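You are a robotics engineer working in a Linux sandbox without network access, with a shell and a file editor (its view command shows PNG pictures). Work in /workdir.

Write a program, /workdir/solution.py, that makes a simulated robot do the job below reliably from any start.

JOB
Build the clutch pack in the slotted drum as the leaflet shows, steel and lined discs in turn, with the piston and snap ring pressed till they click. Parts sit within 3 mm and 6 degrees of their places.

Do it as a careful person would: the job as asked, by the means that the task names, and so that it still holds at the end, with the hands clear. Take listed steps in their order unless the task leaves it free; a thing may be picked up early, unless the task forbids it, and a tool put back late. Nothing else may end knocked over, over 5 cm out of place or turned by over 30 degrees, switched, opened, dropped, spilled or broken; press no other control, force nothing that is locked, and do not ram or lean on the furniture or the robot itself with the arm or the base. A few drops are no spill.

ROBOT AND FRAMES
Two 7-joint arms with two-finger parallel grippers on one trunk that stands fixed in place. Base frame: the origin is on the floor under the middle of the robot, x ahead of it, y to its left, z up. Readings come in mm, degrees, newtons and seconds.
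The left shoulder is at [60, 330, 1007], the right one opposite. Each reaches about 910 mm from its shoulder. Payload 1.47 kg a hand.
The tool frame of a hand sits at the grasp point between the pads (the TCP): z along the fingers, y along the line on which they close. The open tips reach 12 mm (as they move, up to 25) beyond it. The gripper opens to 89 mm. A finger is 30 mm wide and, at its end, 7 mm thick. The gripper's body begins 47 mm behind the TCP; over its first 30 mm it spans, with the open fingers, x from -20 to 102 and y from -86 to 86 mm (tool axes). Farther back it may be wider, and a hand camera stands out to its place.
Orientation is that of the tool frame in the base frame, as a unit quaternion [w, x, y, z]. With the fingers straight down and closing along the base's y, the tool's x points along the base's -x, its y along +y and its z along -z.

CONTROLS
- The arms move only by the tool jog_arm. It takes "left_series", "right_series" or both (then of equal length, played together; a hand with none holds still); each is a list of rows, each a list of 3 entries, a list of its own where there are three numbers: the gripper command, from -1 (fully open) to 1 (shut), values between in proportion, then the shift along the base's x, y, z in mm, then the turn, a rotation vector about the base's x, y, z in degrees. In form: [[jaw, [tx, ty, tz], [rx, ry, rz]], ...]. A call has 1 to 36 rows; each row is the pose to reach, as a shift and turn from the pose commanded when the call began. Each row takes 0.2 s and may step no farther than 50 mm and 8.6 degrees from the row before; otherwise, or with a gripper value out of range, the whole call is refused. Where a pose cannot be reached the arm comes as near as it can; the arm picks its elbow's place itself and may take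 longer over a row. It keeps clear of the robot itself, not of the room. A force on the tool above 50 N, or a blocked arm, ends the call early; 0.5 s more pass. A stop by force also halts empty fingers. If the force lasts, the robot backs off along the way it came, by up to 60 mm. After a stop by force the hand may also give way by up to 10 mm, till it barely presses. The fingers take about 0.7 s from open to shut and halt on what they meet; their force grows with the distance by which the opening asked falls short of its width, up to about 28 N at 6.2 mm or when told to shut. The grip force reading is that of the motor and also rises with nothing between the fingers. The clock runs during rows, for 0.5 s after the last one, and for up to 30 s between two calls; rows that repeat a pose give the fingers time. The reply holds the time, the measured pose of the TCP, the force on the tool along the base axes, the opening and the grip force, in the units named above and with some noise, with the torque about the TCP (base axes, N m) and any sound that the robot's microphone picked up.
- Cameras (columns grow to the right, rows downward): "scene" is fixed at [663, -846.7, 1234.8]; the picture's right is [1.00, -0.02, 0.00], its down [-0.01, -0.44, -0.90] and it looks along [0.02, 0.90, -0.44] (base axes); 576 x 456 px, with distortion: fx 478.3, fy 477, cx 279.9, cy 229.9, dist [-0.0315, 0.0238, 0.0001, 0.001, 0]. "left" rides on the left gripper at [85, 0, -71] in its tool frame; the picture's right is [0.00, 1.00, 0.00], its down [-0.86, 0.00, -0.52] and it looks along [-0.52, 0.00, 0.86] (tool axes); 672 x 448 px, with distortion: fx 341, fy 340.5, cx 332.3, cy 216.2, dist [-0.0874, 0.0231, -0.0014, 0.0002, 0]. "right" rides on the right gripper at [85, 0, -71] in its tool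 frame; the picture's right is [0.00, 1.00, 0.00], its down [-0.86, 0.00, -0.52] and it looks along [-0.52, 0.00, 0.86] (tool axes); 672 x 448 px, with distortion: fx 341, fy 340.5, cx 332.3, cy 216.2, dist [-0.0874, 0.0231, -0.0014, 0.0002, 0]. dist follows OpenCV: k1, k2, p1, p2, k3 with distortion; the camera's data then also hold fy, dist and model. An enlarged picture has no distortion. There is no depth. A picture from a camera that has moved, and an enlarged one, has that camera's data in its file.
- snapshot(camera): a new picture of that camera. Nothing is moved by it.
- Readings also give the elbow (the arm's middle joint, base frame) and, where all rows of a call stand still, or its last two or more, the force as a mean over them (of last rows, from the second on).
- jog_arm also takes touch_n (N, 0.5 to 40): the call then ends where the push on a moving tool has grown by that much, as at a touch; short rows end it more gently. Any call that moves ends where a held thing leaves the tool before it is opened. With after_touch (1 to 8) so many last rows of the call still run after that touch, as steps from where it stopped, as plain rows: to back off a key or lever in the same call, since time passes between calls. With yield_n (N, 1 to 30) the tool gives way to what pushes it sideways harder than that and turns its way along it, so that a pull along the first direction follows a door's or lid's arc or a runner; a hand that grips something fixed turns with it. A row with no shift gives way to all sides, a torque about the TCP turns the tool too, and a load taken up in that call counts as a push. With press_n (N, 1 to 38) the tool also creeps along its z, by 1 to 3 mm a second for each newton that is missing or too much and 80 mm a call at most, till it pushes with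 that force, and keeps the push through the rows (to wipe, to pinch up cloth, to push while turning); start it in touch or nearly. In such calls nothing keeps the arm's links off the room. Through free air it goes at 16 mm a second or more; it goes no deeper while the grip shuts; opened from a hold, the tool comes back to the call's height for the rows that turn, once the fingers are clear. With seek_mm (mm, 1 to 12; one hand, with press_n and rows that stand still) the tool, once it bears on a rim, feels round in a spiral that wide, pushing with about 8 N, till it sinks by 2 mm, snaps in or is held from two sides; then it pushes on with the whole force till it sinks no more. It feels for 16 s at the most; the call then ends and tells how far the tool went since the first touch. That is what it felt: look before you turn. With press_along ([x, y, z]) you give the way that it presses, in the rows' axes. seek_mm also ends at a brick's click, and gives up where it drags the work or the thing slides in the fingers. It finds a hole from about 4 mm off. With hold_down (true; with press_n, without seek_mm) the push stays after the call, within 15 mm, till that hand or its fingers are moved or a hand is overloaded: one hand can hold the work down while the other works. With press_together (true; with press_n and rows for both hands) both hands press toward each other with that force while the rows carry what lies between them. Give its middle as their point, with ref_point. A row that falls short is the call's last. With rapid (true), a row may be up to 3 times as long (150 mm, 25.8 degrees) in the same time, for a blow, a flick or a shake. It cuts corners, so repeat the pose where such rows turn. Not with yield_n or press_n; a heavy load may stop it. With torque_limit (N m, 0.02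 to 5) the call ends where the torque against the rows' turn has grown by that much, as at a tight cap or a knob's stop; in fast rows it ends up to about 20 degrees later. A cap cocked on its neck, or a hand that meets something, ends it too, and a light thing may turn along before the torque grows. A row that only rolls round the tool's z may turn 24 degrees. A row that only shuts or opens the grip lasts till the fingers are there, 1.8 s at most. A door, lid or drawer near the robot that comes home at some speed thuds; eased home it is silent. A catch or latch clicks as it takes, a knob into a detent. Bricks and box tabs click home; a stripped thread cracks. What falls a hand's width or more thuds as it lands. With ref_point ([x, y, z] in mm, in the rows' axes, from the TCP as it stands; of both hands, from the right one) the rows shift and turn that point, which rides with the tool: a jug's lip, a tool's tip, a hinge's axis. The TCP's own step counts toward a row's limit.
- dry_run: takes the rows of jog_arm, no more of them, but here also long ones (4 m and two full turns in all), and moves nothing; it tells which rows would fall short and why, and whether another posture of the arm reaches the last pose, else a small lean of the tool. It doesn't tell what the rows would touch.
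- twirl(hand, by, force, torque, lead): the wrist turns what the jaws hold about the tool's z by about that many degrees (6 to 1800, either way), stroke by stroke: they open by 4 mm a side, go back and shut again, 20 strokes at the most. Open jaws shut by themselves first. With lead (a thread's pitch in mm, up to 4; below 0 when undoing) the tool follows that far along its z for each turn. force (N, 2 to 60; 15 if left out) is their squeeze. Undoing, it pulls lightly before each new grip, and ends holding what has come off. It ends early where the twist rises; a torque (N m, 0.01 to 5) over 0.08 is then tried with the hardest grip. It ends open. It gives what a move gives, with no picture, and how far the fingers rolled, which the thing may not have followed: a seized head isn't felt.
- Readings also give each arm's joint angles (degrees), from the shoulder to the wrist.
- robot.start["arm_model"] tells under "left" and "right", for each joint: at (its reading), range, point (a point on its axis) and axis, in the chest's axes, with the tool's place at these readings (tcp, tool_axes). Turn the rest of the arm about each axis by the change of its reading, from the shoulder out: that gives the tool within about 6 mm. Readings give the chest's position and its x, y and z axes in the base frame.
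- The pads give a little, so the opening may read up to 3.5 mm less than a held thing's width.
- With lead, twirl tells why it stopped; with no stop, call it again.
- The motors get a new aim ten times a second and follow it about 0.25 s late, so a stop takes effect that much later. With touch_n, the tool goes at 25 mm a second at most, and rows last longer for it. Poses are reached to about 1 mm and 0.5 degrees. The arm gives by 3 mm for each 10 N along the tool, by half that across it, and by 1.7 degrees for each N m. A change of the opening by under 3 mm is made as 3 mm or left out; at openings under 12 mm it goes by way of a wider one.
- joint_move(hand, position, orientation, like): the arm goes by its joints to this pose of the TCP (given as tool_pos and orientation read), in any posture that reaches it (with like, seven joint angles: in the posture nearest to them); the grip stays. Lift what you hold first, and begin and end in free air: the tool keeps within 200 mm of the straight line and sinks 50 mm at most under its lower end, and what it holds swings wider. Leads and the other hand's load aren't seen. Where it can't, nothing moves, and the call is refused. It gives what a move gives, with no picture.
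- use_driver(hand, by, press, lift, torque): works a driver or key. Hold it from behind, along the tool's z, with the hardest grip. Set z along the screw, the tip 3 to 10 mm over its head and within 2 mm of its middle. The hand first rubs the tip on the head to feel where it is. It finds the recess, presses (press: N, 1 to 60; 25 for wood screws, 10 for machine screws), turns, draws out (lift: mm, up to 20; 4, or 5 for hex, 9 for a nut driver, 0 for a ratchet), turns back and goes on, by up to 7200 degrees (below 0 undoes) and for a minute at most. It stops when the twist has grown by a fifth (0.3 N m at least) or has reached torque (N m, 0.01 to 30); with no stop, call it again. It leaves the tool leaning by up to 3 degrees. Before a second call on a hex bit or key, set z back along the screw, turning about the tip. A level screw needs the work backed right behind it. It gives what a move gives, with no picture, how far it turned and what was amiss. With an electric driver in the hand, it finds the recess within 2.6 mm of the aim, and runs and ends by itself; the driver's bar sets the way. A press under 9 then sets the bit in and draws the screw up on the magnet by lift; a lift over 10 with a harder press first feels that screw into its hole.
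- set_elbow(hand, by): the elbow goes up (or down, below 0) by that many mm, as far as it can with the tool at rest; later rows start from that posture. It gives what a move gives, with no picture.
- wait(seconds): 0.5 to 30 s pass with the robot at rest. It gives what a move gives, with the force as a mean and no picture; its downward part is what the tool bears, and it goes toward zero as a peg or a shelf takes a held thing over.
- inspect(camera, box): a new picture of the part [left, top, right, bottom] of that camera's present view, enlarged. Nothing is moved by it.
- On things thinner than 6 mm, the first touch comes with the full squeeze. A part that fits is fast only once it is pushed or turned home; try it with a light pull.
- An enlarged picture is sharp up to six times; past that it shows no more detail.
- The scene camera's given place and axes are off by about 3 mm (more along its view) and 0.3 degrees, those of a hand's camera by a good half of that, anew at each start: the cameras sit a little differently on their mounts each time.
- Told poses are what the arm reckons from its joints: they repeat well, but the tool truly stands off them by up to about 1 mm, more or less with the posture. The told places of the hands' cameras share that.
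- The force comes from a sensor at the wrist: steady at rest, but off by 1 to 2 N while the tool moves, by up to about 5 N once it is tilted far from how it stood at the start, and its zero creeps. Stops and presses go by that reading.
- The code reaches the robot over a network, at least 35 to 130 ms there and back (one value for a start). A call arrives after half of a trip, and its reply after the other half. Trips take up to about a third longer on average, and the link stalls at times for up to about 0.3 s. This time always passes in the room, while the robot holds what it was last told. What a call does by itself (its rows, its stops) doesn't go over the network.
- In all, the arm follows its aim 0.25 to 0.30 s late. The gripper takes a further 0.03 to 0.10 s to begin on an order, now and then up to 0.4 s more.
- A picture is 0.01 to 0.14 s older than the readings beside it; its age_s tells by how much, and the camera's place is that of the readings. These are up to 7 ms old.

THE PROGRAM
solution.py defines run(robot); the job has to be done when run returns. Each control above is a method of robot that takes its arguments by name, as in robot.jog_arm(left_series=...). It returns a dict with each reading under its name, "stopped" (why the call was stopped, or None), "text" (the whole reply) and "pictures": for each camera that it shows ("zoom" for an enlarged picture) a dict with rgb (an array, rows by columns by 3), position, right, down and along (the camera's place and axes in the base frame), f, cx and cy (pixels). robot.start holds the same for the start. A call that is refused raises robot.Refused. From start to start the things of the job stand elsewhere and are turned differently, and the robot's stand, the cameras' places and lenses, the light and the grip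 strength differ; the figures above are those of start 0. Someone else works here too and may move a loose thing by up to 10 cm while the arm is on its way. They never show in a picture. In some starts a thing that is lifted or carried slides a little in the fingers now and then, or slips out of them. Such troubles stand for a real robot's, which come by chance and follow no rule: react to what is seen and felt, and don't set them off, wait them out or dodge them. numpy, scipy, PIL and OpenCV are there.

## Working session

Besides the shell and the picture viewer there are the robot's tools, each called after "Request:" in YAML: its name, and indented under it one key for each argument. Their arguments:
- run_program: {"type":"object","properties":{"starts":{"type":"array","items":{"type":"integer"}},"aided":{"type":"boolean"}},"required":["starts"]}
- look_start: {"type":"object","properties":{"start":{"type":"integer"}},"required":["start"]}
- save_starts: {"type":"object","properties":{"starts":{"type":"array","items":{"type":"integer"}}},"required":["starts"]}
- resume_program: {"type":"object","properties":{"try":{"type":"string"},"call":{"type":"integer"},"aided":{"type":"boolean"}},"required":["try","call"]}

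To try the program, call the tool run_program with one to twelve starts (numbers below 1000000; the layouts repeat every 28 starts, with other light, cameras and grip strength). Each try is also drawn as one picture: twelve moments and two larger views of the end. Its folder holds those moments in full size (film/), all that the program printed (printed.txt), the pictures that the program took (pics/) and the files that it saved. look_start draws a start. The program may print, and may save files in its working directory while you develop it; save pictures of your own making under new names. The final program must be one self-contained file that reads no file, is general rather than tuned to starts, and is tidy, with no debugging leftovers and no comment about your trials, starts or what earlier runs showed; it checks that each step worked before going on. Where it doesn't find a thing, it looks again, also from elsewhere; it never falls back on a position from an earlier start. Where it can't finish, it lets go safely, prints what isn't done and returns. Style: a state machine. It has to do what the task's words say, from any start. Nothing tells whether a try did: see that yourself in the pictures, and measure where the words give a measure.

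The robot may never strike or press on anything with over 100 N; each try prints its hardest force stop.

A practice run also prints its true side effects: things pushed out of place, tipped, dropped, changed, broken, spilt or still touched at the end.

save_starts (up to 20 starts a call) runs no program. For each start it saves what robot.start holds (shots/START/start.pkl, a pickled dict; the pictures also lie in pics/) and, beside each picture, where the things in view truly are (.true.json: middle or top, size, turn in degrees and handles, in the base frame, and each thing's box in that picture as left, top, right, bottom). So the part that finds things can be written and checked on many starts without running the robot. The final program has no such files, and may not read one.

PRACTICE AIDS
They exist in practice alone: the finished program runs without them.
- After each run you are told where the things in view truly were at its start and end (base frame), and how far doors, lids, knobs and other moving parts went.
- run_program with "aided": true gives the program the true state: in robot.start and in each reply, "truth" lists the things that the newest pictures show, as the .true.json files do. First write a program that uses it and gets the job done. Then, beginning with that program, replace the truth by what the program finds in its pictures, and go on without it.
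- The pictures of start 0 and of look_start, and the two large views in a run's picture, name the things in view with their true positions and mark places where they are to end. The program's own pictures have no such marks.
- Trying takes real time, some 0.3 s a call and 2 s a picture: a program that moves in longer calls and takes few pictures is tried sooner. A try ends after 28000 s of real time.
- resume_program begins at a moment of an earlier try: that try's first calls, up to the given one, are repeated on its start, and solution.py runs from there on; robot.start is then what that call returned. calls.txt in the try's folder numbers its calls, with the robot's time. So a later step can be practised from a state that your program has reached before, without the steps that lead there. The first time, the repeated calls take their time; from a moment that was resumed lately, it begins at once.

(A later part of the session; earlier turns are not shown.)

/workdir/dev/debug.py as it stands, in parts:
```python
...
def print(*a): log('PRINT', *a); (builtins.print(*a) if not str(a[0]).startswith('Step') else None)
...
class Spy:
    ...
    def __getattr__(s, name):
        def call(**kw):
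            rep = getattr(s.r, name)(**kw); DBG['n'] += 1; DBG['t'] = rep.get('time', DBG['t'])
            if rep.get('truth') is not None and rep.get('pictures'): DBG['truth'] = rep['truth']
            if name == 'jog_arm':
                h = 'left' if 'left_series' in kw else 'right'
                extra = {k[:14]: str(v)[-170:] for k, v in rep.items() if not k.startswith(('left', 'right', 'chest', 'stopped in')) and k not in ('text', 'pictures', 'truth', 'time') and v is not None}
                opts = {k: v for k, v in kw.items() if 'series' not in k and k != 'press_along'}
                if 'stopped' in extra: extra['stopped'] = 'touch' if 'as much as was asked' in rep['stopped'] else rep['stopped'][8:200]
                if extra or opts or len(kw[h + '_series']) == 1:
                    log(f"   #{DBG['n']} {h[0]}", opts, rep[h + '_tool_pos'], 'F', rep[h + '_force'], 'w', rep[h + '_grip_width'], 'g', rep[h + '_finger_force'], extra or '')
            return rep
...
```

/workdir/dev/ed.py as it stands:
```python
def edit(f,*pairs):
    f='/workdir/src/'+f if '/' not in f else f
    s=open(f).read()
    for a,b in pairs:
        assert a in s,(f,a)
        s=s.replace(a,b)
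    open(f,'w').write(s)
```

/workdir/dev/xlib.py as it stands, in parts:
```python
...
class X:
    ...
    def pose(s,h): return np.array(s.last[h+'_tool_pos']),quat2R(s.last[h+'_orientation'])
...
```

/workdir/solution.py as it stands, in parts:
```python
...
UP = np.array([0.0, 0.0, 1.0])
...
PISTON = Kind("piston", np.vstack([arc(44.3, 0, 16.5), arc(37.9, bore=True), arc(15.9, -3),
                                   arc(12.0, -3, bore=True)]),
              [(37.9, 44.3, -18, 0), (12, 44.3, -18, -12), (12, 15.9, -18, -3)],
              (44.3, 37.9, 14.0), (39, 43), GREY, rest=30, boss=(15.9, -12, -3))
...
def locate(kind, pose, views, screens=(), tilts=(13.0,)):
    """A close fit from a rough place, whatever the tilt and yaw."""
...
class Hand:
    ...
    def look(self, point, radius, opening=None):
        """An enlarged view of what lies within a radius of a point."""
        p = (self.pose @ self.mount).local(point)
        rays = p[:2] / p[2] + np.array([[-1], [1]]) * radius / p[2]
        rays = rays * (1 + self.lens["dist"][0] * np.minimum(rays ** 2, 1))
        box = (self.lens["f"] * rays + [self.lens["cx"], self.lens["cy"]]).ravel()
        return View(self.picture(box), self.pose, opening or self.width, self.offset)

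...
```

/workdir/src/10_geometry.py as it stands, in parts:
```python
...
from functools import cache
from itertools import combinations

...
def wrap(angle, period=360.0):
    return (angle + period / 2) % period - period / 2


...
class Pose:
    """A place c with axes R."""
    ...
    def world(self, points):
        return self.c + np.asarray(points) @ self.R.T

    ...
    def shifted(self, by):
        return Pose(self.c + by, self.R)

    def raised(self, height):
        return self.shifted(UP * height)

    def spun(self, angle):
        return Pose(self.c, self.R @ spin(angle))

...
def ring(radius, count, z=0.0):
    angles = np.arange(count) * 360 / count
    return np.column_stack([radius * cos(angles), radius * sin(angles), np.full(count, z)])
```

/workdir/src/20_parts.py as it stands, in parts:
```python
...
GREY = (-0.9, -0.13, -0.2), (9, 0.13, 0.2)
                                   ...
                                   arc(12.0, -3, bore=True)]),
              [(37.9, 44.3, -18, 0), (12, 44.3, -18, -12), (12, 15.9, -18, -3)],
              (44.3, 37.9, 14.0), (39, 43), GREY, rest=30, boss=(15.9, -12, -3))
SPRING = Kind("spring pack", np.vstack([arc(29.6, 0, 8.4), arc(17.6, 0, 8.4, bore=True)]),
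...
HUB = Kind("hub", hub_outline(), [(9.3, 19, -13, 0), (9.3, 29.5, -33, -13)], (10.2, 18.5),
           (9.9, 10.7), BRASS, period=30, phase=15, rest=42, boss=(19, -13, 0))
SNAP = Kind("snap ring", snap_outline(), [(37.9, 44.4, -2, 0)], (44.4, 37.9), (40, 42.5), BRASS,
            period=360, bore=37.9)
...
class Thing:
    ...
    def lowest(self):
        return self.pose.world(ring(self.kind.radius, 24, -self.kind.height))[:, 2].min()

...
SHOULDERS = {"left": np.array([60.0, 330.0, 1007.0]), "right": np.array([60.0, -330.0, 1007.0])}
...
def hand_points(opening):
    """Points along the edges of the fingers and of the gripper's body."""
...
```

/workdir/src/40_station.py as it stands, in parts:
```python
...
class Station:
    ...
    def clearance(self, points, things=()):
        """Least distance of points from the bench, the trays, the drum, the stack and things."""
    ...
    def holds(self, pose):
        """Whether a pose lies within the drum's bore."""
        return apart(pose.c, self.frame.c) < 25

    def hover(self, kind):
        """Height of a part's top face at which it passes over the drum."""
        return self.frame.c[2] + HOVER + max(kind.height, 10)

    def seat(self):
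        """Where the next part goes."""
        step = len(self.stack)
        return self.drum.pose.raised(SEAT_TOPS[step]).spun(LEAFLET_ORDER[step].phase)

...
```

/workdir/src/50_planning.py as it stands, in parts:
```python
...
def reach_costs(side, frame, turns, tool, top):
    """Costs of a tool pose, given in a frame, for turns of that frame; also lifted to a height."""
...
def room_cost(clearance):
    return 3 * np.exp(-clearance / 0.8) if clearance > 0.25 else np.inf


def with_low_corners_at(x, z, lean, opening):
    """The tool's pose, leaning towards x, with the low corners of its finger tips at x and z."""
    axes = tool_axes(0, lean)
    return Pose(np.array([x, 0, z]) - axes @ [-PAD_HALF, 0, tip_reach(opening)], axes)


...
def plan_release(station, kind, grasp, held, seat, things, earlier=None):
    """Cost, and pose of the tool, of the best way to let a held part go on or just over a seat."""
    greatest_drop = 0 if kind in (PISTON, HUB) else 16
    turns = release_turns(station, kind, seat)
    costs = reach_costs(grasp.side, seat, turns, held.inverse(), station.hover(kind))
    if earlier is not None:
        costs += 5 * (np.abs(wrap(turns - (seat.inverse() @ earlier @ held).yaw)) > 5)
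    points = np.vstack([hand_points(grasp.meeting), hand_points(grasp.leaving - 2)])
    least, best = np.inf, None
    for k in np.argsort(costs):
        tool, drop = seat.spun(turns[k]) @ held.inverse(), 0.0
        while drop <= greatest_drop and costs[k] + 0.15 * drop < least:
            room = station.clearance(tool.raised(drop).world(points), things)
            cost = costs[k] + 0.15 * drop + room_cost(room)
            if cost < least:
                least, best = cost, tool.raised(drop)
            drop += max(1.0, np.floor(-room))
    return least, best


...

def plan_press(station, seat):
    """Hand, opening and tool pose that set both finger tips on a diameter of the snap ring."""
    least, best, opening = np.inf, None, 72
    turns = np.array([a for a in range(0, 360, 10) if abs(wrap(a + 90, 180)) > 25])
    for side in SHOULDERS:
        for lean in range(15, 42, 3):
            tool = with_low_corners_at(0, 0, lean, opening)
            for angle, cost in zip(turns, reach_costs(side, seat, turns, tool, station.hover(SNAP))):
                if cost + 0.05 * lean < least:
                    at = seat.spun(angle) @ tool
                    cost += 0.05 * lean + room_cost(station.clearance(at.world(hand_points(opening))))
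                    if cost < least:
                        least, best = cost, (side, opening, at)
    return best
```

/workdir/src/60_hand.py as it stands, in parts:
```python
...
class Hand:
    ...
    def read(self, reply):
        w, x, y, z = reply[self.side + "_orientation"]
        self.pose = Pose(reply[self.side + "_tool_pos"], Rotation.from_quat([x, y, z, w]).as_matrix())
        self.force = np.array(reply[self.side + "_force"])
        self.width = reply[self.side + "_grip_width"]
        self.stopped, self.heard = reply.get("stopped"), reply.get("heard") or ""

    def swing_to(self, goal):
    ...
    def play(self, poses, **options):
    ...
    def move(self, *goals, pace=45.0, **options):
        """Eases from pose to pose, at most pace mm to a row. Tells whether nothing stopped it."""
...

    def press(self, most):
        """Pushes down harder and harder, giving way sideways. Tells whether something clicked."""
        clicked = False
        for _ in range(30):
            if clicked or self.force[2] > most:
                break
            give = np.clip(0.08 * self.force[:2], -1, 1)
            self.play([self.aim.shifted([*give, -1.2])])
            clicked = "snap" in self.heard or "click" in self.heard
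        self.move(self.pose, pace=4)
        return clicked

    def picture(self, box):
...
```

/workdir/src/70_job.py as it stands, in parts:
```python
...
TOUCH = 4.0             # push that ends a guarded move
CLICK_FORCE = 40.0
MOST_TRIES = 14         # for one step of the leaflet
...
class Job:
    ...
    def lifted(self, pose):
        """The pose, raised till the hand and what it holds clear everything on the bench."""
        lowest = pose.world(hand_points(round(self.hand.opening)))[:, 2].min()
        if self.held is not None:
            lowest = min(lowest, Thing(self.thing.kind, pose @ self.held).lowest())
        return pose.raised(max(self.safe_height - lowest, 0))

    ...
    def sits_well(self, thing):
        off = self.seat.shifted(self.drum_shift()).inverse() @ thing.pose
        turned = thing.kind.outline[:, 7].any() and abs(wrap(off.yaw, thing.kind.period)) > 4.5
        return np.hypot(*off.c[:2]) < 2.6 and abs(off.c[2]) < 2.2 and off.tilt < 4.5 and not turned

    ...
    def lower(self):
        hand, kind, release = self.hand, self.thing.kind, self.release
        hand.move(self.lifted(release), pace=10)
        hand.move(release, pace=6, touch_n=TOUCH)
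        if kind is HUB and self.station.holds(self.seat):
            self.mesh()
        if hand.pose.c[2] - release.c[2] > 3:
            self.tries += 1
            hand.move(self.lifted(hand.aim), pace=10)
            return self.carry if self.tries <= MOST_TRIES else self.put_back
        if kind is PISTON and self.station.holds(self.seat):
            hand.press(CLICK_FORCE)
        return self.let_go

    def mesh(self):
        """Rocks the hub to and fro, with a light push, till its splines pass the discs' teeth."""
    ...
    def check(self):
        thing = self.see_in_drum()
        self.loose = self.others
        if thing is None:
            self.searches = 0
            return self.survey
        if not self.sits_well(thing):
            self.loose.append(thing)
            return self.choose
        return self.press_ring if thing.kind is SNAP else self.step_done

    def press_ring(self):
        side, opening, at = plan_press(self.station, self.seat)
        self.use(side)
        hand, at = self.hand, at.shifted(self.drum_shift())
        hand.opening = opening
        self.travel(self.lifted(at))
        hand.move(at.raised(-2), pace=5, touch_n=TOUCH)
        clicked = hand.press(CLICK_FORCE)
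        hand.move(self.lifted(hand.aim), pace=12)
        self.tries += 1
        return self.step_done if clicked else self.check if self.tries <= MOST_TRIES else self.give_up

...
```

```bash
cd /workdir && cat runs/016_start2/log.txt | cut -c1-260 | tail -n +9;  cat runs/016_start3/log.txt | cut -c1-260 | tail -n +4
```

```text
#33 t=58 choose
#33 t=58 examine
    piston [733.  303.1 780.7] t1.4 y0.0 s0.71 TRUE [733.0, 304.0, 772.0] t2 y-41 err [ 0.1 -1.1 -0.3] l lean 21 depth 12 w32 cost 4.0 dir 1
#38 t=96 take
   #40 l {'touch_n': 4.0} [731.6, 304.0, 797.3] F [-0.4, -0.3, -0.3] w 40.3 g 0.2 
   #41 l {} [731.6, 304.0, 797.6] F [-0.2, -0.1, -0.1] w 33.9 g 28.2 
    held [-0.1 -0.1 -0. ] [-0.1 -0.3 -0.2] s0.78 tilt 1.8 yaw -0.1 TRUE [733.0, 305.0, 800.0] t2 y-41 err [ 0.2 -1.2 -0.5]
#43 t=102 carry
    held [ 1.1  0.1 -0. ] [-0.   0.  -0.2] s0.77 tilt 0.2 yaw -40.1 TRUE [745.0, -50.0, 850.0] t0 y-81 err [ 0.5 -1.6 -0.5]
    drop -0.1 dir -40 to [743.  -50.2 813. ]
#45 t=108 lower
   #47 l {'touch_n': 4.0} [744.1, -50.4, 853.2] F [-0.1, -1.4, -1.8] w 33.9 g 28.0 {'stopped': 'touch'}
#48 t=112 carry
    held [ 0.4  0.1 -0.2] [ 0.2 -0.5 -0.2] s0.79 tilt 0.6 yaw -29.7 TRUE [744.0, -49.0, 851.0] t1 y-70 err [-0.4 -1.5 -0.6]
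    drop -0.1 dir -30 to [743.5 -50.9 813.1]
#50 t=114 lower
   #52 l {'touch_n': 4.0} [743.3, -50.1, 833.5] F [0.0, -0.3, -1.9] w 33.6 g 28.1 {'stopped': 'touch'}
#53 t=120 carry
    held [ 0.6 -0.  -0.4] [ 0.2  0.5 -0.2] s0.78 tilt 0.9 yaw -29.8 TRUE [744.0, -51.0, 851.0] t1 y-68 err [-0.1 -0.8 -0.6]
    drop -0.1 dir -30 to [743.2 -50.5 813.3]
#55 t=122 lower
   #57 l {'touch_n': 4.0} [742.5, -50.2, 828.4] F [0.1, -0.1, -2.1] w 33.6 g 27.7 {'stopped': 'touch'}
#58 t=128 carry
    held [ 0.5  0.3 -0.4] [-0.3  0.6 -0.2] s0.78 tilt 0.2 yaw -29.6 TRUE [745.0, -51.0, 850.0] t0 y-68 err [ 0.5 -0.8 -0.2]
    drop -0.1 dir -30 to [743.  -50.9 813.3]
#60 t=129 lower
   #62 l {'touch_n': 4.0} [742.9, -50.6, 856.2] F [-0.6, -0.5, -1.7] w 33.6 g 27.3 {'stopped': 'touch'}
#63 t=134 carry
    held [ 0.2  0.1 -0.3] [ 0.2 -6.8 -0.2] s0.78 tilt 7.4 yaw -30.2 TRUE [745.0, -51.0, 851.0] t7 y-68 err [ 0.4 -1.6 -0.9]
#65 t=135 put_back
#65 t=135 give_up
   #66 l {'touch_n': 4.0} [742.7, -50.5, 850.5] F [0.2, -0.4, -5.5] w 33.6 g 28.4 {'stopped': 'touch'}
   #67 l {} [743.1, -51.4, 854.8] F [-0.1, -0.3, -0.5] w 36.8 g 0.0 
PRINT Not done: piston, spring pack, thrust race, steel disc, lined disc, steel disc, lined disc, steel disc, lined disc, steel disc, lined disc, backing disc, hub, snap ring.
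#67 t=139 finish
real 118 cpu 34
    [array([1.6, 2.3, 0.9]), array([-2.6,  0.3,  2.1])]
#6 t=9 survey
    drum True {'left': array([744. , -50.7, 826.3]), 'right': array([744.7, -49.8, 828.6])} -0.05
    pist[-37,435,-50]t7s0.75 line[-125,-140,-60]t0s0.79 spri[-161,39,-54]t1s0.77 line[-124,-278,-61]t0s0.76 snap[-127,-392,-61]t11s0.74 stee[-124,280,-64]t0s0.73 back[-125,409,-62]t0s0.72 line[6,-166,-60]t1s0.72 stee[-124,150,-62]t1s0.71 line[10,-278,-60]t1s0.
    cpu 29
#33 t=57 choose
#33 t=57 examine
    piston [707.3 384.8 776.9] t6.7 y1.2 s0.75 TRUE [708.0, 385.0, 769.0] t7 y135 err [ 0.4 -0.2 -1.1] l lean 21 depth 12 w32 cost 4.0 dir 1
#38 t=93 take
   #40 l {'touch_n': 4.0} [703.9, 384.7, 793.2] F [0.1, -0.2, 0.3] w 39.9 g 0.0 
   #41 l {} [703.8, 384.8, 793.1] F [-0.3, 0.0, 0.3] w 33.9 g 27.7 
    held [0.3 0.2 0.8] [-0.4 -0.3 -0.1] s0.77 tilt 7.3 yaw 1.2 TRUE [709.0, 385.0, 796.0] t7 y135 err [-0.5 -0.2  0.3]
#43 t=99 carry
    held [-0.8 -0.3  0.4] [-0.3 -0.1 -0.1] s0.76 tilt 0.2 yaw -40.1 TRUE [744.0, -51.0, 850.0] t1 y94 err [-0.9 -0.1 -0.3]
    drop -1.1 dir -40 to [743.7 -50.3 812.2]
#45 t=106 lower
   #47 l {'touch_n': 4.0} [743.5, -49.9, 854.9] F [0.2, 0.1, -1.5] w 33.9 g 27.7 {'stopped': 'touch'}
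#48 t=111 carry
    held [-1.7 -0.5  0.4] [ -0.4 -11.1  -0.3] s0.76 tilt 11.2 yaw -40.3 TRUE [745.0, -52.0, 851.0] t11 y94 err [-0.9 -0.2 -0.7]
#50 t=112 put_back
#50 t=112 give_up
   #51 l {'touch_n': 4.0} [744.3, -50.1, 853.3] F [0.0, -0.1, -1.5] w 33.9 g 28.1 {'stopped': 'touch'}
   #52 l {} [744.1, -50.8, 853.6] F [0.3, 0.0, 0.0] w 37.2 g 0.0 
PRINT Not done: piston, spring pack, thrust race, steel disc, lined disc, steel disc, lined disc, steel disc, lined disc, steel disc, lined disc, backing disc, hub, snap ring.
#52 t=116 finish
real 95 cpu 31
```

```bash
cd /workdir && cat dev/mk2.sh && sed -n 40,50p runs/016_start3/calls.txt && cat > dev/e8.py <<'EOF'
np.set_printoptions(precision=2, suppress=True, linewidth=170)
_log=open('log.txt','w',buffering=1)
def run(robot):
    h=Hand(robot,'left'); h.opening=0
    last={}
    rd=h.read
    def read(r): last.update(r); rd(r)
    h.read=read
    def L(tag): print(tag,h.aim.c,h.pose.c,'F',h.force,'M',last['left_moment'],last.get('left_mean force'),h.stopped and h.stopped[:40],file=_log)
    p=Pose([743.7,-50.3,812.2],h.pose.R)
    # bottom at rim: tool z 860
    h.move(p.raised(52),pace=5); L('above')
    for k in range(12):
        h.play([h.aim.raised(-0.7)]); L('step')
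        if h.force[2]>0.5: break
    h.move(p.raised(52),pace=5); L('above')
    for dx,dy in ((1,0),(2,0),(-1,0),(0,1.5),(0,-1.5)):
        h.move(p.shifted([dx,dy,50]),pace=5); L(f'offset {dx} {dy}')
        for k in range(10):
            h.play([h.aim.raised(-0.7)]); L('  step')
            if h.force[2]>0.5: break
        h.move(h.aim.raised(8),pace=5)
EOF
bash dev/mk2.sh e8.py
```

```text
#!/bin/bash
cd /workdir; cat src/[1-6]*.py dev/$1 > solution.py
40 96.2 s jog_arm
41 97.2 s jog_arm
42 99.0 s jog_arm
43 99.0 s inspect
44 105.7 s jog_arm
45 105.8 s inspect
46 106.8 s jog_arm
47 109.1 s jog_arm
48 110.7 s jog_arm
49 111.7 s jog_arm
50 111.8 s inspect
```

Request:
resume_program:
  try: "016_start3"
  call: 45
  aided: true

```text
start 3: the program ran to its end; ended at 167 s after 68 calls; force stops 0; side effects: clutch ram is still touched; picture: runs/017_start3/film.png
truly, at the start (base frame, mm): return spring pack middle [583.0, -12.0, 766.0], turned -91.0 degrees; needle thrust race middle [590.0, -92.0, 764.0], turned -90.0 degrees; lugged steel disc middle [620.0, 100.0, 763.0], turned -57.0 degrees; lined disc middle [620.0, -192.0, 763.0], turned -89.0 degrees; lugged steel disc middle [756.0, 86.0, 763.0], turned -64.0 degrees; lined disc middle [751.0, -218.0, 763.0], turned -95.0 degrees; lugged steel disc middle [620.0, 230.0, 763.0], turned -54.0 degrees; lined disc middle [620.0, -330.0, 763.0], turned -84.0 degrees; lugged steel disc middle [755.0, 230.0, 763.0], turned -62.0 degrees; lined disc middle [755.0, -330.0, 763.0], turned -92.0 degrees; thick backing disc middle [619.0, 359.0, 764.0], turned -60.0 degrees; splined hub middle [691.0, -425.0, 770.0], turned -113.0 degrees; apply piston middle [708.0, 385.0, 769.0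], turned 135.0 degrees; snap ring middle [617.0, -444.0, 763.0], turned -89.0 degrees; slotted drum middle [745.0, -50.0, 791.0], turned -90.0 degrees
truly, at the end (base frame, mm): return spring pack middle [583.0, -12.0, 766.0], turned -91.0 degrees; needle thrust race middle [590.0, -92.0, 764.0], turned -90.0 degrees; lugged steel disc middle [620.0, 100.0, 763.0], turned -57.0 degrees; lined disc middle [620.0, -192.0, 763.0], turned -89.0 degrees; lugged steel disc middle [756.0, 86.0, 763.0], turned -64.0 degrees; lined disc middle [751.0, -218.0, 763.0], turned -95.0 degrees; lugged steel disc middle [620.0, 230.0, 763.0], turned -54.0 degrees; lined disc middle [620.0, -330.0, 763.0], turned -84.0 degrees; lugged steel disc middle [755.0, 230.0, 763.0], turned -62.0 degrees; lined disc middle [755.0, -330.0, 763.0], turned -92.0 degrees; thick backing disc middle [619.0, 359.0, 764.0], turned -61.0 degrees; splined hub middle [691.0, -425.0, 770.0], turned -113.0 degrees; apply piston middle [745.0, -53.0, 839.0], turned 94.0 degrees; snap ring middle [617.0, -444.0, 763.0], turned -89.0 degrees; slotted drum middle [745.0, -50.0, 791.0], turned -90.0 degrees; leaflet middle [955.0, -6.0, 883.0], turned -84.0 degrees
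```

```bash
cd /workdir && cat runs/017_start3/log.txt | cut -c1-200
```

```text
above [743.7 -50.3 864.2] [743.8 -50.7 864.6] F [-0.1 -0.2 -1.5] M [0.04, -0.01, 0.02] None None
step [743.7 -50.3 863.5] [743.9 -50.6 863.9] F [ 0.  -0.1 -1.6] M [0.03, -0.02, 0.01] None None
step [743.7 -50.3 862.8] [744.2 -50.  862.7] F [-0.2 -0.2 -1.4] M [0.05, -0.02, 0.02] None None
step [743.7 -50.3 862.1] [744.  -50.7 862.2] F [ 0.1 -0.1 -1.4] M [0.02, 0.01, 0.0] None None
step [743.7 -50.3 861.4] [744.1 -50.6 861.7] F [ 0.   0.  -1.6] M [0.02, 0.0, 0.0] None None
step [743.7 -50.3 860.7] [744.  -50.5 860.9] F [ 0.2  0.1 -1.5] M [0.01, 0.03, -0.01] None None
step [743.7 -50.3 860. ] [744.7 -49.6 860.4] F [ 0.3 -0.1 -1.5] M [0.04, 0.04, 0.0] None None
step [743.7 -50.3 859.3] [744.5 -49.9 859.1] F [ 0.3  0.3 -1.6] M [-0.03, 0.04, -0.02] None None
step [743.7 -50.3 858.6] [744.1 -49.6 858.9] F [ 0.2  0.  -1.2] M [0.04, 0.02, 0.01] None None
step [743.7 -50.3 857.9] [743.9 -50.1 858.2] F [ 0.  -0.2 -1.2] M [0.05, 0.01, 0.0] None None
step [743.7 -50.3 857.2] [743.9 -50.1 858.1] F [-0.3  0.  -0.7] M [0.05, 0.0, 0.0] None None
step [743.7 -50.3 856.5] [743.8 -50.1 857.7] F [-1.2  0.4  0.6] M [0.05, -0.04, 0.01] None None
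above [743.7 -50.3 864.2] [744.  -49.9 864.6] F [ 0.  -0.1 -1.6] M [0.02, 0.0, 0.0] None None
offset 1 0 [744.7 -50.3 862.2] [744.7 -50.1 862.9] F [ 0.1 -0.2 -1.6] M [0.04, 0.0, 0.01] None None
  step [744.7 -50.3 861.5] [744.9 -50.1 861.6] F [ 0.1 -0.1 -1.6] M [0.04, 0.01, 0.0] None None
  step [744.7 -50.3 860.8] [744.6 -50.2 860.8] F [ 0.  -0.1 -1.4] M [0.04, -0.01, 0.01] None None
  step [744.7 -50.3 860.1] [744.7 -50.1 860.1] F [-0.1  0.  -1.5] M [0.01, -0.02, 0.0] None None
  step [744.7 -50.3 859.4] [744.7 -50.  859.5] F [ 0.1  0.  -1.6] M [0.01, 0.0, 0.0] None None
  step [744.7 -50.3 858.7] [744.7 -50.3 858.9] F [ 0.   0.1 -1.6] M [0.01, -0.01, 0.01] None None
  step [744.7 -50.3 858. ] [744.7 -50.3 858.7] F [-0.3  0.1 -0.9] M [0.02, -0.01, 0.0] None None
  step [744.7 -50.3 857.3] [744.7 -50.3 858.6] F [-0.3  0.2 -0.6] M [0.0, -0.01, 0.0] None None
  step [744.7 -50.3 856.6] [744.7 -50.1 857.9] F [-1.4  0.6  0.3] M [0.02, -0.05, 0.02] None None
  step [744.7 -50.3 855.9] [744.4 -50.1 857.1] F [-1.3  0.5  0.5] M [0.03, -0.04, 0.02] None None
  step [744.7 -50.3 855.2] [744.2 -50.3 856.7] F [-1.5  0.2  0.9] M [0.05, -0.07, 0.03] None None
offset 2 0 [745.7 -50.3 862.2] [746.1 -49.6 862. ] F [ 0.1  0.  -1.5] M [0.01, 0.03, 0.0] None None
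  step [745.7 -50.3 861.5] [746.1 -49.6 862.1] F [ 0.2  0.  -1.4] M [0.01, 0.03, 0.0] None None
  step [745.7 -50.3 860.8] [746.1 -49.8 861.5] F [ 0.3  0.  -1.2] M [0.01, 0.05, -0.01] None None
  step [745.7 -50.3 860.1] [746.4 -49.7 860.4] F [ 0.2 -0.1 -1.4] M [0.03, 0.04, 0.01] None None
  step [745.7 -50.3 859.4] [746.2 -49.8 859.7] F [ 0.1 -0.2 -1.2] M [0.05, 0.03, 0.0] None None
  step [745.7 -50.3 858.7] [746.2 -50.  859.4] F [ 0.  -0.3 -0.8] M [0.04, 0.02, 0.0] None None
  step [745.7 -50.3 858. ] [746.3 -50.5 858.9] F [-0.7 -0.6  0.5] M [0.06, -0.04, 0.01] None None
  step [745.7 -50.3 857.3] [746.3 -50.4 858.9] F [-0.5 -1.2  0.8] M [0.05, -0.06, 0.0] None None
offset -1 0 [742.7 -50.3 862.2] [743.  -50.  862.6] F [ 0.4 -0.1 -1.5] M [0.04, 0.05, 0.0] None None
  step [742.7 -50.3 861.5] [743.2 -50.1 862. ] F [ 0.2  0.1 -1.1] M [0.03, 0.04, -0.01] None None
  step [742.7 -50.3 860.8] [743.1 -50.1 860.9] F [ 0.2 -0.2 -1.3] M [0.06, 0.04, 0.0] None None
  step [742.7 -50.3 860.1] [743.2 -50.2 860.6] F [ 0.3 -0.3 -1.3] M [0.08, 0.05, 0.01] None None
  step [742.7 -50.3 859.4] [743.1 -50.2 859.8] F [ 0.3 -0.3 -1.3] M [0.07, 0.05, 0.01] None None
  step [742.7 -50.3 858.7] [743.2 -50.2 859.2] F [ 0.3 -0.3 -1.3] M [0.07, 0.04, 0.01] None None
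  step [742.7 -50.3 858. ] [742.9 -50.2 858.2] F [ 0.1 -0.3 -1.3] M [0.06, 0.02, 0.01] None None
  step [742.7 -50.3 857.3] [743.  -50.1 857.8] F [ 0.4 -0.1 -1.2] M [0.07, 0.02, 0.02] None None
  step [742.7 -50.3 856.6] [743.2 -50.  857.2] F [ 0.3 -0.2 -1.2] M [0.07, 0.04, 0.01] None None
  step [742.7 -50.3 855.9] [743.2 -50.1 856.5] F [ 0.3 -0.2 -1.2] M [0.07, 0.03, 0.01] None None
  step [742.7 -50.3 855.2] [743.2 -50.  856. ] F [ 0.3 -0.1 -0.9] M [0.07, 0.04, 0.02] None None
offset 0 1.5 [743.7 -48.8 862.2] [743.6 -48.7 862.6] F [ 0.1 -0.2 -1.5] M [0.03, 0.01, 0.0] None None
  step [743.7 -48.8 861.5] [743.5 -48.8 862.1] F [ 0.2 -0.1 -1.5] M [0.02, 0.02, 0.0] None None
  step [743.7 -48.8 860.8] [743.6 -48.8 861.1] F [ 0.2  0.1 -1.7] M [0.0, 0.02, 0.0] None None
  step [743.7 -48.8 860.1] [743.7 -48.8 860.6] F [ 0.1  0.  -1.5] M [0.01, 0.01, 0.0] None None
  step [743.7 -48.8 859.4] [743.9 -49.1 859.9] F [ 0.1  0.1 -1.5] M [0.01, 0.02, 0.01] None None
  step [743.7 -48.8 858.7] [743.8 -48.9 859. ] F [ 0.   0.  -1.4] M [0.01, 0.0, 0.01] None None
  step [743.7 -48.8 858. ] [743.7 -49.1 858.5] F [ 0.  -0.1 -1.3] M [0.01, 0.0, 0.0] None None
  step [743.7 -48.8 857.3] [743.7 -49.  858.5] F [-0.5 -1.7 -0.5] M [0.0, 0.0, -0.01] None None
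  step [743.7 -48.8 856.6] [743.8 -49.1 858.5] F [-1.  -2.4  0.7] M [0.04, -0.01, 0.01] None None
offset 0 -1.5 [743.7 -51.8 862.2] [743.8 -51.6 862.7] F [ 0.  -0.2 -1.6] M [0.04, -0.01, 0.01] None None
  step [743.7 -51.8 861.5] [743.7 -51.6 862. ] F [ 0.1 -0.1 -1.6] M [0.03, 0.01, 0.01] None None
  step [743.7 -51.8 860.8] [744.1 -51.3 861.2] F [ 0.   0.  -1.5] M [0.02, 0.0, 0.0] None None
  step [743.7 -51.8 860.1] [744.1 -51.7 860.8] F [ 0.  -0.2 -1.8] M [0.05, 0.0, 0.01] None None
  step [743.7 -51.8 859.4] [744.2 -51.7 860. ] F [ 0.1 -0.2 -1.7] M [0.04, 0.01, 0.01] None None
  step [743.7 -51.8 858.7] [744.2 -51.8 858.7] F [-0.1 -0.2 -1.5] M [0.05, -0.01, 0.02] None None
  step [743.7 -51.8 858. ] [744.3 -51.7 858.3] F [ 0.1 -0.2 -1.2] M [0.05, -0.01, 0.02] None None
  step [743.7 -51.8 857.3] [744.3 -51.6 858.3] F [ 0.4  0.  -1. ] M [0.05, -0.01, 0.03] None None
  step [743.7 -51.8 856.6] [744.6 -51.  857.6] F [0.5 0.7 0.2] M [0.01, 0.02, 0.01] None None
  step [743.7 -51.8 855.9] [744.2 -50.8 857.4] F [1.8 1.4 0.8] M [0.04, -0.02, 0.06] None None
```

```bash
cd /workdir && cat > dev/elib.py <<'EOF'
np.set_printoptions(precision=2, suppress=True, linewidth=170)
_log=open('log.txt','w',buffering=1)
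def log(*a): print(*a,file=_log)
last={}
def mkhand(robot,side,opening,offset):
    h=Hand(robot,side); h.opening=opening; h.offset=np.array(offset,float)
    rd=h.read
    def read(r): last.update(r); rd(r)
    h.read=read
    return h
def L(h,tag): log(tag,h.aim.c,h.pose.c,'F',h.force,'M',last[h.side+'_moment'],last.get('heard') if False else h.heard,h.stopped and h.stopped[:40] or '')
def truth(robot,cam,name):
    r=robot.snapshot(camera=cam)
    return [(u['centre'],u['tilt'],round(u['yaw'])) for u in r['truth'] if name in u['name']]
EOF
cat > dev/e8.py <<'EOF'
def run(robot):
    h=mkhand(robot,'left',0,[1.6,2.3,0.9])
    p=Pose([743.7,-50.3,812.2],h.pose.R)
    def see():
        g=Pose([h.pose.c[0]+.3,h.pose.c[1]-.4,h.pose.c[2]-16])
        v=h.look(g.c-10*UP,62,34); t=locate(PISTON,g,[v],tilts=(6,))
        log('      piston',t.pose.c,'n',t.pose.R[:2,2]*57.3,round(t.score,2),truth(robot,'left','piston'))
    h.move(p.raised(54),pace=5); L(h,'above'); see()
    for dx,dy in ((0,0),(2,0),(-2,0)):
        h.move(p.shifted([dx,dy,52]),pace=5); L(h,f'offset {dx} {dy}'); see()
        for k in range(10):
            h.play([h.aim.raised(-1.0)]*4); L(h,'  step'); 
            if k%2: see()
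            if h.force[2]>2: break
        h.move(h.aim.raised(10),pace=5); see()
EOF
cat > dev/mk2.sh <<'EOF'
#!/bin/bash
cd /workdir; cat src/[1-6]*.py dev/elib.py dev/$1 > solution.py
EOF
bash dev/mk2.sh e8.py
```

```text
(no output)
```

Request:
resume_program:
  try: "016_start3"
  call: 45
  aided: true

```text
start 3: the program ran to its end; ended at 164 s after 82 calls; force stops 0; side effects: clutch ram is still touched; picture: runs/018_start3/film.png
truly, at the start (base frame, mm): return spring pack middle [583.0, -12.0, 766.0], turned -91.0 degrees; needle thrust race middle [590.0, -92.0, 764.0], turned -90.0 degrees; lugged steel disc middle [620.0, 100.0, 763.0], turned -57.0 degrees; lined disc middle [620.0, -192.0, 763.0], turned -89.0 degrees; lugged steel disc middle [756.0, 86.0, 763.0], turned -64.0 degrees; lined disc middle [751.0, -218.0, 763.0], turned -95.0 degrees; lugged steel disc middle [620.0, 230.0, 763.0], turned -54.0 degrees; lined disc middle [620.0, -330.0, 763.0], turned -84.0 degrees; lugged steel disc middle [755.0, 230.0, 763.0], turned -62.0 degrees; lined disc middle [755.0, -330.0, 763.0], turned -92.0 degrees; thick backing disc middle [619.0, 359.0, 764.0], turned -60.0 degrees; splined hub middle [691.0, -425.0, 770.0], turned -113.0 degrees; apply piston middle [708.0, 385.0, 769.0], turned 135.0 degrees; snap ring middle [617.0, -444.0, 763.0], turned -89.0 degrees; slotted drum middle [745.0, -50.0, 791.0], turned -90.0 degrees
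truly, at the end (base frame, mm): return spring pack middle [583.0, -12.0, 766.0], turned -91.0 degrees; needle thrust race middle [590.0, -92.0, 764.0], turned -90.0 degrees; lugged steel disc middle [620.0, 100.0, 763.0], turned -57.0 degrees; lined disc middle [620.0, -192.0, 763.0], turned -89.0 degrees; lugged steel disc middle [756.0, 86.0, 763.0], turned -64.0 degrees; lined disc middle [751.0, -218.0, 763.0], turned -95.0 degrees; lugged steel disc middle [620.0, 230.0, 763.0], turned -54.0 degrees; lined disc middle [620.0, -330.0, 763.0], turned -84.0 degrees; lugged steel disc middle [755.0, 230.0, 763.0], turned -62.0 degrees; lined disc middle [755.0, -330.0, 763.0], turned -92.0 degrees; thick backing disc middle [619.0, 359.0, 764.0], turned -61.0 degrees; splined hub middle [691.0, -425.0, 770.0], turned -113.0 degrees; apply piston middle [743.0, -50.0, 840.0], turned 94.0 degrees; snap ring middle [617.0, -444.0, 763.0], turned -89.0 degrees; slotted drum middle [745.0, -50.0, 791.0], turned -90.0 degrees; leaflet middle [955.0, -6.0, 883.0], turned -84.0 degrees
```

```bash
cd /workdir && cat runs/018_start3/log.txt | cut -c1-200
```

```text
above [743.7 -50.3 866.2] [744.1 -49.8 866.5] F [-0.1  0.1 -1.4] M [0.02, -0.02, 0.0]  
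      piston [744.57 -50.71 850.42] n [-0.28  0.11] 0.76 [([746.0, -50.0, 842.0], 1, 94)]
offset 0 0 [743.7 -50.3 864.2] [744.  -49.8 864.4] F [ 0.  -0.2 -1.5] M [0.05, -0.01, 0.01]  
      piston [744.6  -50.53 848.62] n [-0.24  0.06] 0.76 [([746.0, -50.0, 840.0], 1, 94)]
  step [743.7 -50.3 863.2] [744.1 -49.9 863.2] F [-0.3 -0.2 -1.5] M [0.04, -0.04, 0.02]  
  step [743.7 -50.3 862.2] [743.8 -49.9 862.3] F [-0.1  0.  -1.6] M [0.02, -0.03, 0.01]  
      piston [744.33 -50.61 846.64] n [-0.29  0.07] 0.76 [([745.0, -50.0, 838.0], 1, 94)]
  step [743.7 -50.3 861.2] [744.  -49.8 861. ] F [ 0.   0.  -1.4] M [0.01, 0.0, 0.0]  
  step [743.7 -50.3 860.2] [744.1 -49.8 860.5] F [ 0.1  0.1 -1.4] M [0.02, 0.01, 0.0]  
      piston [744.38 -50.96 844.65] n [-0.2   0.17] 0.77 [([745.0, -51.0, 836.0], 1, 94)]
  step [743.7 -50.3 859.2] [744.  -50.1 859. ] F [ 0.2 -0.2 -1.3] M [0.06, 0.03, 0.0]  
  step [743.7 -50.3 858.2] [744.1 -50.1 858.6] F [ 0.2 -0.2 -1.2] M [0.06, 0.03, 0.0]  
      piston [744.58 -50.94 842.68] n [-0.28  0.18] 0.78 [([746.0, -51.0, 834.0], 1, 94)]
  step [743.7 -50.3 857.2] [743.7 -50.  856.9] F [ 0.3  0.  -1.4] M [0.04, 0.03, -0.01]  
  step [743.7 -50.3 856.2] [743.6 -50.  856. ] F [ 0.2  0.  -1.4] M [0.04, 0.03, -0.01]  
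      piston [744.29 -51.03 840.1 ] n [-0.26  0.14] 0.76 [([745.0, -51.0, 832.0], 0, 94)]
  step [743.7 -50.3 855.2] [743.8 -50.2 854.9] F [ 0.1  0.  -1.4] M [0.04, 0.03, 0.0]  
  step [743.7 -50.3 854.2] [743.7 -50.1 854. ] F [ 0.1  0.1 -1.3] M [0.02, 0.03, 0.0]  
      piston [744.4  -51.01 838.12] n [-0.15  0.2 ] 0.77 [([745.0, -51.0, 830.0], 1, 94)]
      piston [744.05 -50.71 848.13] n [-0.27  0.08] 0.76 [([745.0, -50.0, 840.0], 1, 94)]
offset 2 0 [745.7 -50.3 864.2] [745.8 -49.4 864.4] F [-0.4  0.1 -1.6] M [0.0, -0.06, 0.02]  
      piston [746.19 -50.38 848.41] n [-0.18  0.11] 0.77 [([747.0, -50.0, 840.0], 1, 94)]
  step [745.7 -50.3 863.2] [745.6 -49.5 862.8] F [-0.2  0.2 -1.5] M [0.0, -0.03, 0.01]  
  step [745.7 -50.3 862.2] [746.  -49.6 862.2] F [ 0.   0.1 -1.4] M [0.0, 0.0, 0.0]  
      piston [746.18 -50.6  846.23] n [-0.2   0.11] 0.76 [([747.0, -50.0, 838.0], 1, 94)]
  step [745.7 -50.3 861.2] [745.8 -49.8 860.7] F [ 0.1  0.1 -1.4] M [0.01, 0.01, 0.0]  
  step [745.7 -50.3 860.2] [745.8 -49.8 860.2] F [ 0.2  0.  -1.4] M [0.02, 0.03, 0.0]  
      piston [746.45 -50.59 844.51] n [-0.18  0.16] 0.76 [([747.0, -50.0, 836.0], 1, 94)]
  step [745.7 -50.3 859.2] [746.  -49.9 860.1] F [ 0.2 -0.2 -0.9] M [0.04, -0.02, 0.01]  
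  step [745.7 -50.3 858.2] [746.2 -50.  859.8] F [-0.2 -0.1  1.4] M [0.07, -0.1, 0.01]  
      piston [746.79 -50.63 843.73] n [-0.85  0.48] 0.75 [([748.0, -51.0, 835.0], 2, 94)]
  step [745.7 -50.3 857.2] [744.2 -50.5 857.1] F [-4.   1.   1.5] M [0.05, 0.01, 0.04]  
  step [745.7 -50.3 856.2] [744.2 -50.4 857. ] F [-2.9  0.1  1.3] M [0.06, 0.0, 0.03]  
      piston [744.59 -50.87 840.95] n [-2.59  2.18] 0.76 [([746.0, -51.0, 832.0], 3, 94)]
  step [745.7 -50.3 855.2] [744.1 -50.5 856.7] F [-3.4  0.4  2. ] M [0.07, -0.01, 0.06]  
  step [745.7 -50.3 854.2] [744.2 -50.3 855.5] F [-3.8  0.8  2.3] M [0.04, -0.02, 0.04]  
      piston [743.81 -50.8  839.74] n [-5.23  4.17] 0.77 [([746.0, -51.0, 831.0], 7, 94)]
      piston [745.02 -50.54 848.28] n [-5.28  4.2 ] 0.77 [([747.0, -51.0, 840.0], 7, 94)]
offset -2 0 [741.7 -50.3 864.2] [741.8 -50.3 864.4] F [ 0.2  0.  -1.3] M [0.02, 0.03, 0.0]  
      piston [741.65 -50.52 848.64] n [-5.25  4.26] 0.77 [([743.0, -51.0, 840.0], 7, 94)]
  step [741.7 -50.3 863.2] [741.9 -50.5 863.6] F [ 0.3 -0.1 -1.5] M [0.02, 0.04, 0.0]  
  step [741.7 -50.3 862.2] [741.9 -50.4 862.2] F [ 0.  -0.1 -1.6] M [0.02, -0.01, 0.01]  
      piston [741.74 -50.96 846.46] n [-5.3   4.24] 0.77 [([743.0, -51.0, 838.0], 7, 94)]
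  step [741.7 -50.3 861.2] [742.  -50.4 861.7] F [ 0.4  0.  -1.5] M [0.01, -0.01, 0.01]  
  step [741.7 -50.3 860.2] [742.1 -49.9 859.9] F [ 1.1 -0.2 -1.4] M [0.04, -0.02, 0.02]  
      piston [741.95 -50.32 844.49] n [-5.33  4.21] 0.77 [([744.0, -51.0, 836.0], 7, 94)]
  step [741.7 -50.3 859.2] [742.1 -49.9 859.4] F [ 0.5 -0.2 -1.4] M [0.04, 0.02, 0.01]  
  step [741.7 -50.3 858.2] [742.5 -49.8 858.6] F [ 1.2  0.4 -0.4] M [0.01, 0.02, 0.02]  
      piston [742.52 -49.97 842.66] n [-5.34  4.3 ] 0.77 [([744.0, -50.0, 834.0], 7, 94)]
  step [741.7 -50.3 857.2] [742.3 -49.3 858.3] F [2.8 0.1 0.8] M [-0.01, 0.0, 0.05]  
  step [741.7 -50.3 856.2] [742.3 -49.3 856.3] F [ 2.6  1.1 -0.4] M [0.08, -0.01, 0.01]  
      piston [742.29 -49.63 840.48] n [-5.34  4.13] 0.76 [([744.0, -50.0, 832.0], 7, 94)]
  step [741.7 -50.3 855.2] [742.2 -49.3 856.2] F [3.7 0.7 0. ] M [0.06, -0.03, 0.02]  
  step [741.7 -50.3 854.2] [742.5 -49.4 855.6] F [3.5 0.8 0.8] M [0.05, 0.0, 0.03]  
      piston [742.25 -49.91 839.93] n [-5.43  4.24] 0.76 [([744.0, -50.0, 831.0], 7, 94)]
      piston [741.45 -50.15 848.46] n [-5.67  4.56] 0.77 [([743.0, -50.0, 840.0], 7, 94)]
```

```bash
cd /workdir && cat > tmp/p.py <<'EOF'
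import sys; sys.path.insert(0,'dev')
from ed import edit
edit('20_parts.py',
('''              [(37.9, 44.3, -18, 0), (12, 44.3, -18, -12), (12, 15.9, -18, -3)],
              (44.3, 37.9, 14.0), (39, 43), GREY, rest=30, boss=(15.9, -12, -3))''',
'''              [(37.9, 44.3, -18, 0), (12, 44.3, -18, -12), (11, 16.9, -18, -3)],
              (44.3, 37.9, 14.0), (39, 43), GREY, rest=30, bore=37.9)'''))
edit('50_planning.py',
('''0 if kind in (PISTON, HUB) else 16''','''0 if kind is HUB else 16'''),
('''def plan_press(station, seat):
    """Hand, opening and tool pose that set both finger tips on a diameter of the snap ring."""
    least, best, opening = np.inf, None, 72
    turns = np.array([a for a in range(0, 360, 10) if abs(wrap(a + 90, 180)) > 25])
    for side in SHOULDERS:
        for lean in range(15, 42, 3):
            tool = with_low_corners_at(0, 0, lean, opening)
            for angle, cost in zip(turns, reach_costs(side, seat, turns, tool, station.hover(SNAP))):
                if cost + 0.05 * lean < least:
                    at = seat.spun(angle) @ tool
                    cost += 0.05 * lean + room_cost(station.clearance(at.world(hand_points(opening))))
                    if cost < least:
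                        least, best = cost, (side, opening, at)
    return best
''','''def plan_press(station, kind, seat):
    """Hand, opening and tool pose that set both finger tips on a diameter of a seated part."""
    opening, level = (24, -3) if kind is PISTON else (72, 0)
    turns = np.array([a for a in range(0, 360, 10) if abs(wrap(a + 90, 180)) > 25])
    least, best = np.inf, None
    for side, lean in product(SHOULDERS, range(15, 42, 3)):
        tool = with_low_corners_at(0, level, lean, opening)
        costs = 0.05 * lean + reach_costs(side, seat, turns, tool, station.hover(kind))
        for angle, cost in zip(turns, costs):
            if cost < least:
                at = seat.spun(angle) @ tool
                cost += room_cost(station.clearance(at.world(hand_points(opening))))
                if cost < least:
                    least, best = cost, (side, opening, at)
    return best
'''))
edit('10_geometry.py',('import combinations','import combinations, product'))
edit('60_hand.py',
('''    def press(self, most):
        """Pushes down harder and harder, giving way sideways. Tells whether something clicked."""
        clicked = False
        for _ in range(30):
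            if clicked or self.force[2] > most:
                break
            give = np.clip(0.08 * self.force[:2], -1, 1)
            self.play([self.aim.shifted([*give, -1.2])])
            clicked = "snap" in self.heard or "click" in self.heard
        self.move(self.pose, pace=4)
        return clicked
''','''    def sink(self, level, step, most, unloaded):
        """Goes down to a level step by step, giving way sideways, and pushing with at most a
        force. unloaded is the force reading in free air. Ends early at a click."""
        pauses = 0
        while self.pose.c[2] > level + 0.4 and pauses < 4 and not self.clicked:
            push = self.force - unloaded
            give = np.clip(0.15 * (push[:2] - np.clip(push[:2], -0.5, 0.5)), -0.8, 0.8)
            down = min(step, self.pose.c[2] - level, 0.4 * (most - push[2]) + 0.3)
            pauses = pauses + 1 if push[2] > 0.8 * most else 0
            if not self.play([self.aim.shifted([*give, -down])]):
                break
        return self.pose.c[2] < level + 0.8

    def relax(self):
        self.move(self.pose, pace=4)
'''),
('''        self.stopped, self.heard = reply.get("stopped"), reply.get("heard") or ""
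''','''        self.stopped = reply.get("stopped")
        self.clicked = any(sound in (reply.get("heard") or "") for sound in ("snap", "click"))
'''))
edit('70_job.py',
('''        hand.move(self.lifted(release), pace=10)
        hand.move(release, pace=6, touch_n=TOUCH)
        if kind is HUB and self.station.holds(self.seat):
            self.mesh()
        if hand.pose.c[2] - release.c[2] > 3:
            self.tries += 1
            hand.move(self.lifted(hand.aim), pace=10)
            return self.carry if self.tries <= MOST_TRIES else self.put_back
        if kind is PISTON and self.station.holds(self.seat):
            hand.press(CLICK_FORCE)
        return self.let_go
''','''        level = release.c[2]
        hand.move(self.lifted(release), pace=10)
        if not self.station.holds(self.seat):
            hand.move(release, pace=6, touch_n=TOUCH)
            return self.let_go
        entry = self.station.frame.c[2] + 1 - Thing(kind, release @ self.held).lowest()
        hand.move(release.raised(entry), pace=6, touch_n=TOUCH)
        unloaded = hand.force
        if hand.sink(max(level + entry - 8, level), 1.0, TOUCH, unloaded):
            hand.sink(level, 2.5, TOUCH, unloaded)
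        if kind is HUB:
            self.mesh()
        if hand.pose.c[2] - level > 3:
            self.tries += 1
            hand.move(self.lifted(hand.aim), pace=10)
            return self.carry if self.tries <= MOST_TRIES else self.put_back
        return self.let_go
'''),
('''        return self.press_ring if thing.kind is SNAP else self.step_done

    def press_ring(self):
        side, opening, at = plan_press(self.station, self.seat)
''','''        return self.press if thing.kind in (PISTON, SNAP) else self.step_done

    def press(self):
        """Presses the piston or the snap ring home with both finger tips, till it clicks."""
        side, opening, at = plan_press(self.station, self.due, self.seat)
'''),
('''        hand.move(at.raised(-2), pace=5, touch_n=TOUCH)
        clicked = hand.press(CLICK_FORCE)
''','''        hand.move(at.raised(4), pace=6, touch_n=TOUCH)
        hand.sink(at.c[2] - 8, 1.5, CLICK_FORCE, hand.force)
        clicked = hand.clicked
        hand.relax()
'''),
('abs(off.c[2]) < 2.2','-2.2 < off.c[2] < (4 if thing.kind in (PISTON, SNAP) else 2.2)'))
edit('/workdir/dev/debug.py',
('''rep[h + '_tool_pos'], 'F', rep[h + '_force'], 'w', rep[h + '_grip_width'], 'g', rep[h + '_finger_force'], extra or '')''',
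 '''*rep[h + '_tool_pos'], 'F', *rep[h + '_force'], 'w', rep[h + '_grip_width'], 'g', rep[h + '_finger_force'], extra or '')'''),
('''{h[0]}", opts,''','''{h[0]}", *opts,'''))
EOF
python3 tmp/p.py && bash dev/build.sh && cat dev/t12.py && python3 dev/t12.py 2 3 2>&1 | cut -c1-200
```

```text
1408 /workdir/solution.py
exec(open('/workdir/dev/off.py').read())
O=pickle.load(open('tmp/offs.pkl','rb')); F=pickle.load(open('tmp/fits.pkl','rb'))
W=dict(Counter(LEAFLET_ORDER)); W[DRUM]=1
K={k.name:k for k in NAMES.values()}
cf='tmp/scenes.pkl'
if not os.path.exists(cf):
    S={}
    for r in RUNS:
        off={h:O[r,h] for h in('left','right')}; vs=[load_view(f,off) for f in sorted(glob.glob(r+'/sv_*.pkl'))]
        th=find_things(vs,W,750)
        for t in th:
            for rr,n,c,R in F[t.kind.name]:
                if rr==r and np.linalg.norm(c-t.pose.c)<10: t.pose=Pose(c,R)
        st=Station([t for t in th if t.kind is DRUM][0],vs); print(r,st.frame.c,st.frame.yaw)
        S[r]=[(t.kind.name,t.pose.c,t.pose.R) for t in th]
    pickle.dump(S,open(cf,'wb'))
S=pickle.load(open(cf,'rb'))
for r in RUNS:
    if len(sys.argv)>1 and r.split('start')[1] not in sys.argv[1:]: continue
    th=[Thing(K[n],Pose(c,R)) for n,c,R in S[r]]; drum=[t for t in th if t.kind is DRUM][0]; th.remove(drum)
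    st=Station(drum,[]); out=[]; t0=time.time()
    for kind in LEAFLET_ORDER:
        c=[t for t in th if t.kind is kind]; seat=st.seat()
        if c:
            t=c[0]; th.remove(t); up=[u for u in th if lies_on(u,t)]
            for u in up: u.pose=st.free_rails(u.kind,[x for x in th if x is not u])[0]
            g=plan_grasp(st,t,seat,th)
            if g is None: out.append(f'{kind.name[:4]} NONE {st.frame.local(t.pose.c).round()} t{t.pose.tilt:.0f}')
            else:
                c2,tool=plan_release(st,kind,g,g.tool.inverse(),seat,th); drop=(tool@g.tool.inverse()).c[2]-seat.c[2]
                d=-g.tool.world([-15,0,tip_reach(g.meeting)])[2]
                out.append(f"{kind.name[:4]}{'*' if up else ''} {g.side[0]} l{np.degrees(np.arccos(-g.tool.R[2,2])):.0f} d{d:.0f} a{heading((t.pose@g.tool).R[:,0]):.0f} h{drop:.0f} c{g.cost:.0f}")
        st.stack.append(Thing(kind,seat))
    print(r[-7:],f'{time.time()-t0:.0f}s',*out,sep='|',flush=True)
_start2|25s|pist l l18 d6 a1 h1 c4|spri r l12 d9 a30 h13 c6|thru r l9 d7 a86 h6 c6|stee l l21 d6 a-4 h4 c3|line r l12 d5 a10 h4 c2|stee l l21 d5 a-2 h6 c3|line r l12 d5 a-12 h3 c2|stee r l9 d8 a13 h9 
_start3|20s|pist l l18 d6 a1 h1 c4|spri r l12 d8 a30 h12 c6|thru r l9 d7 a85 h6 c6|stee l l21 d5 a-4 h3 c3|line r l12 d5 a16 h4 c2|stee l l21 d5 a-3 h6 c4|line r l12 d5 a10 h3 c2|stee l l21 d5 a-7 h6 
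```

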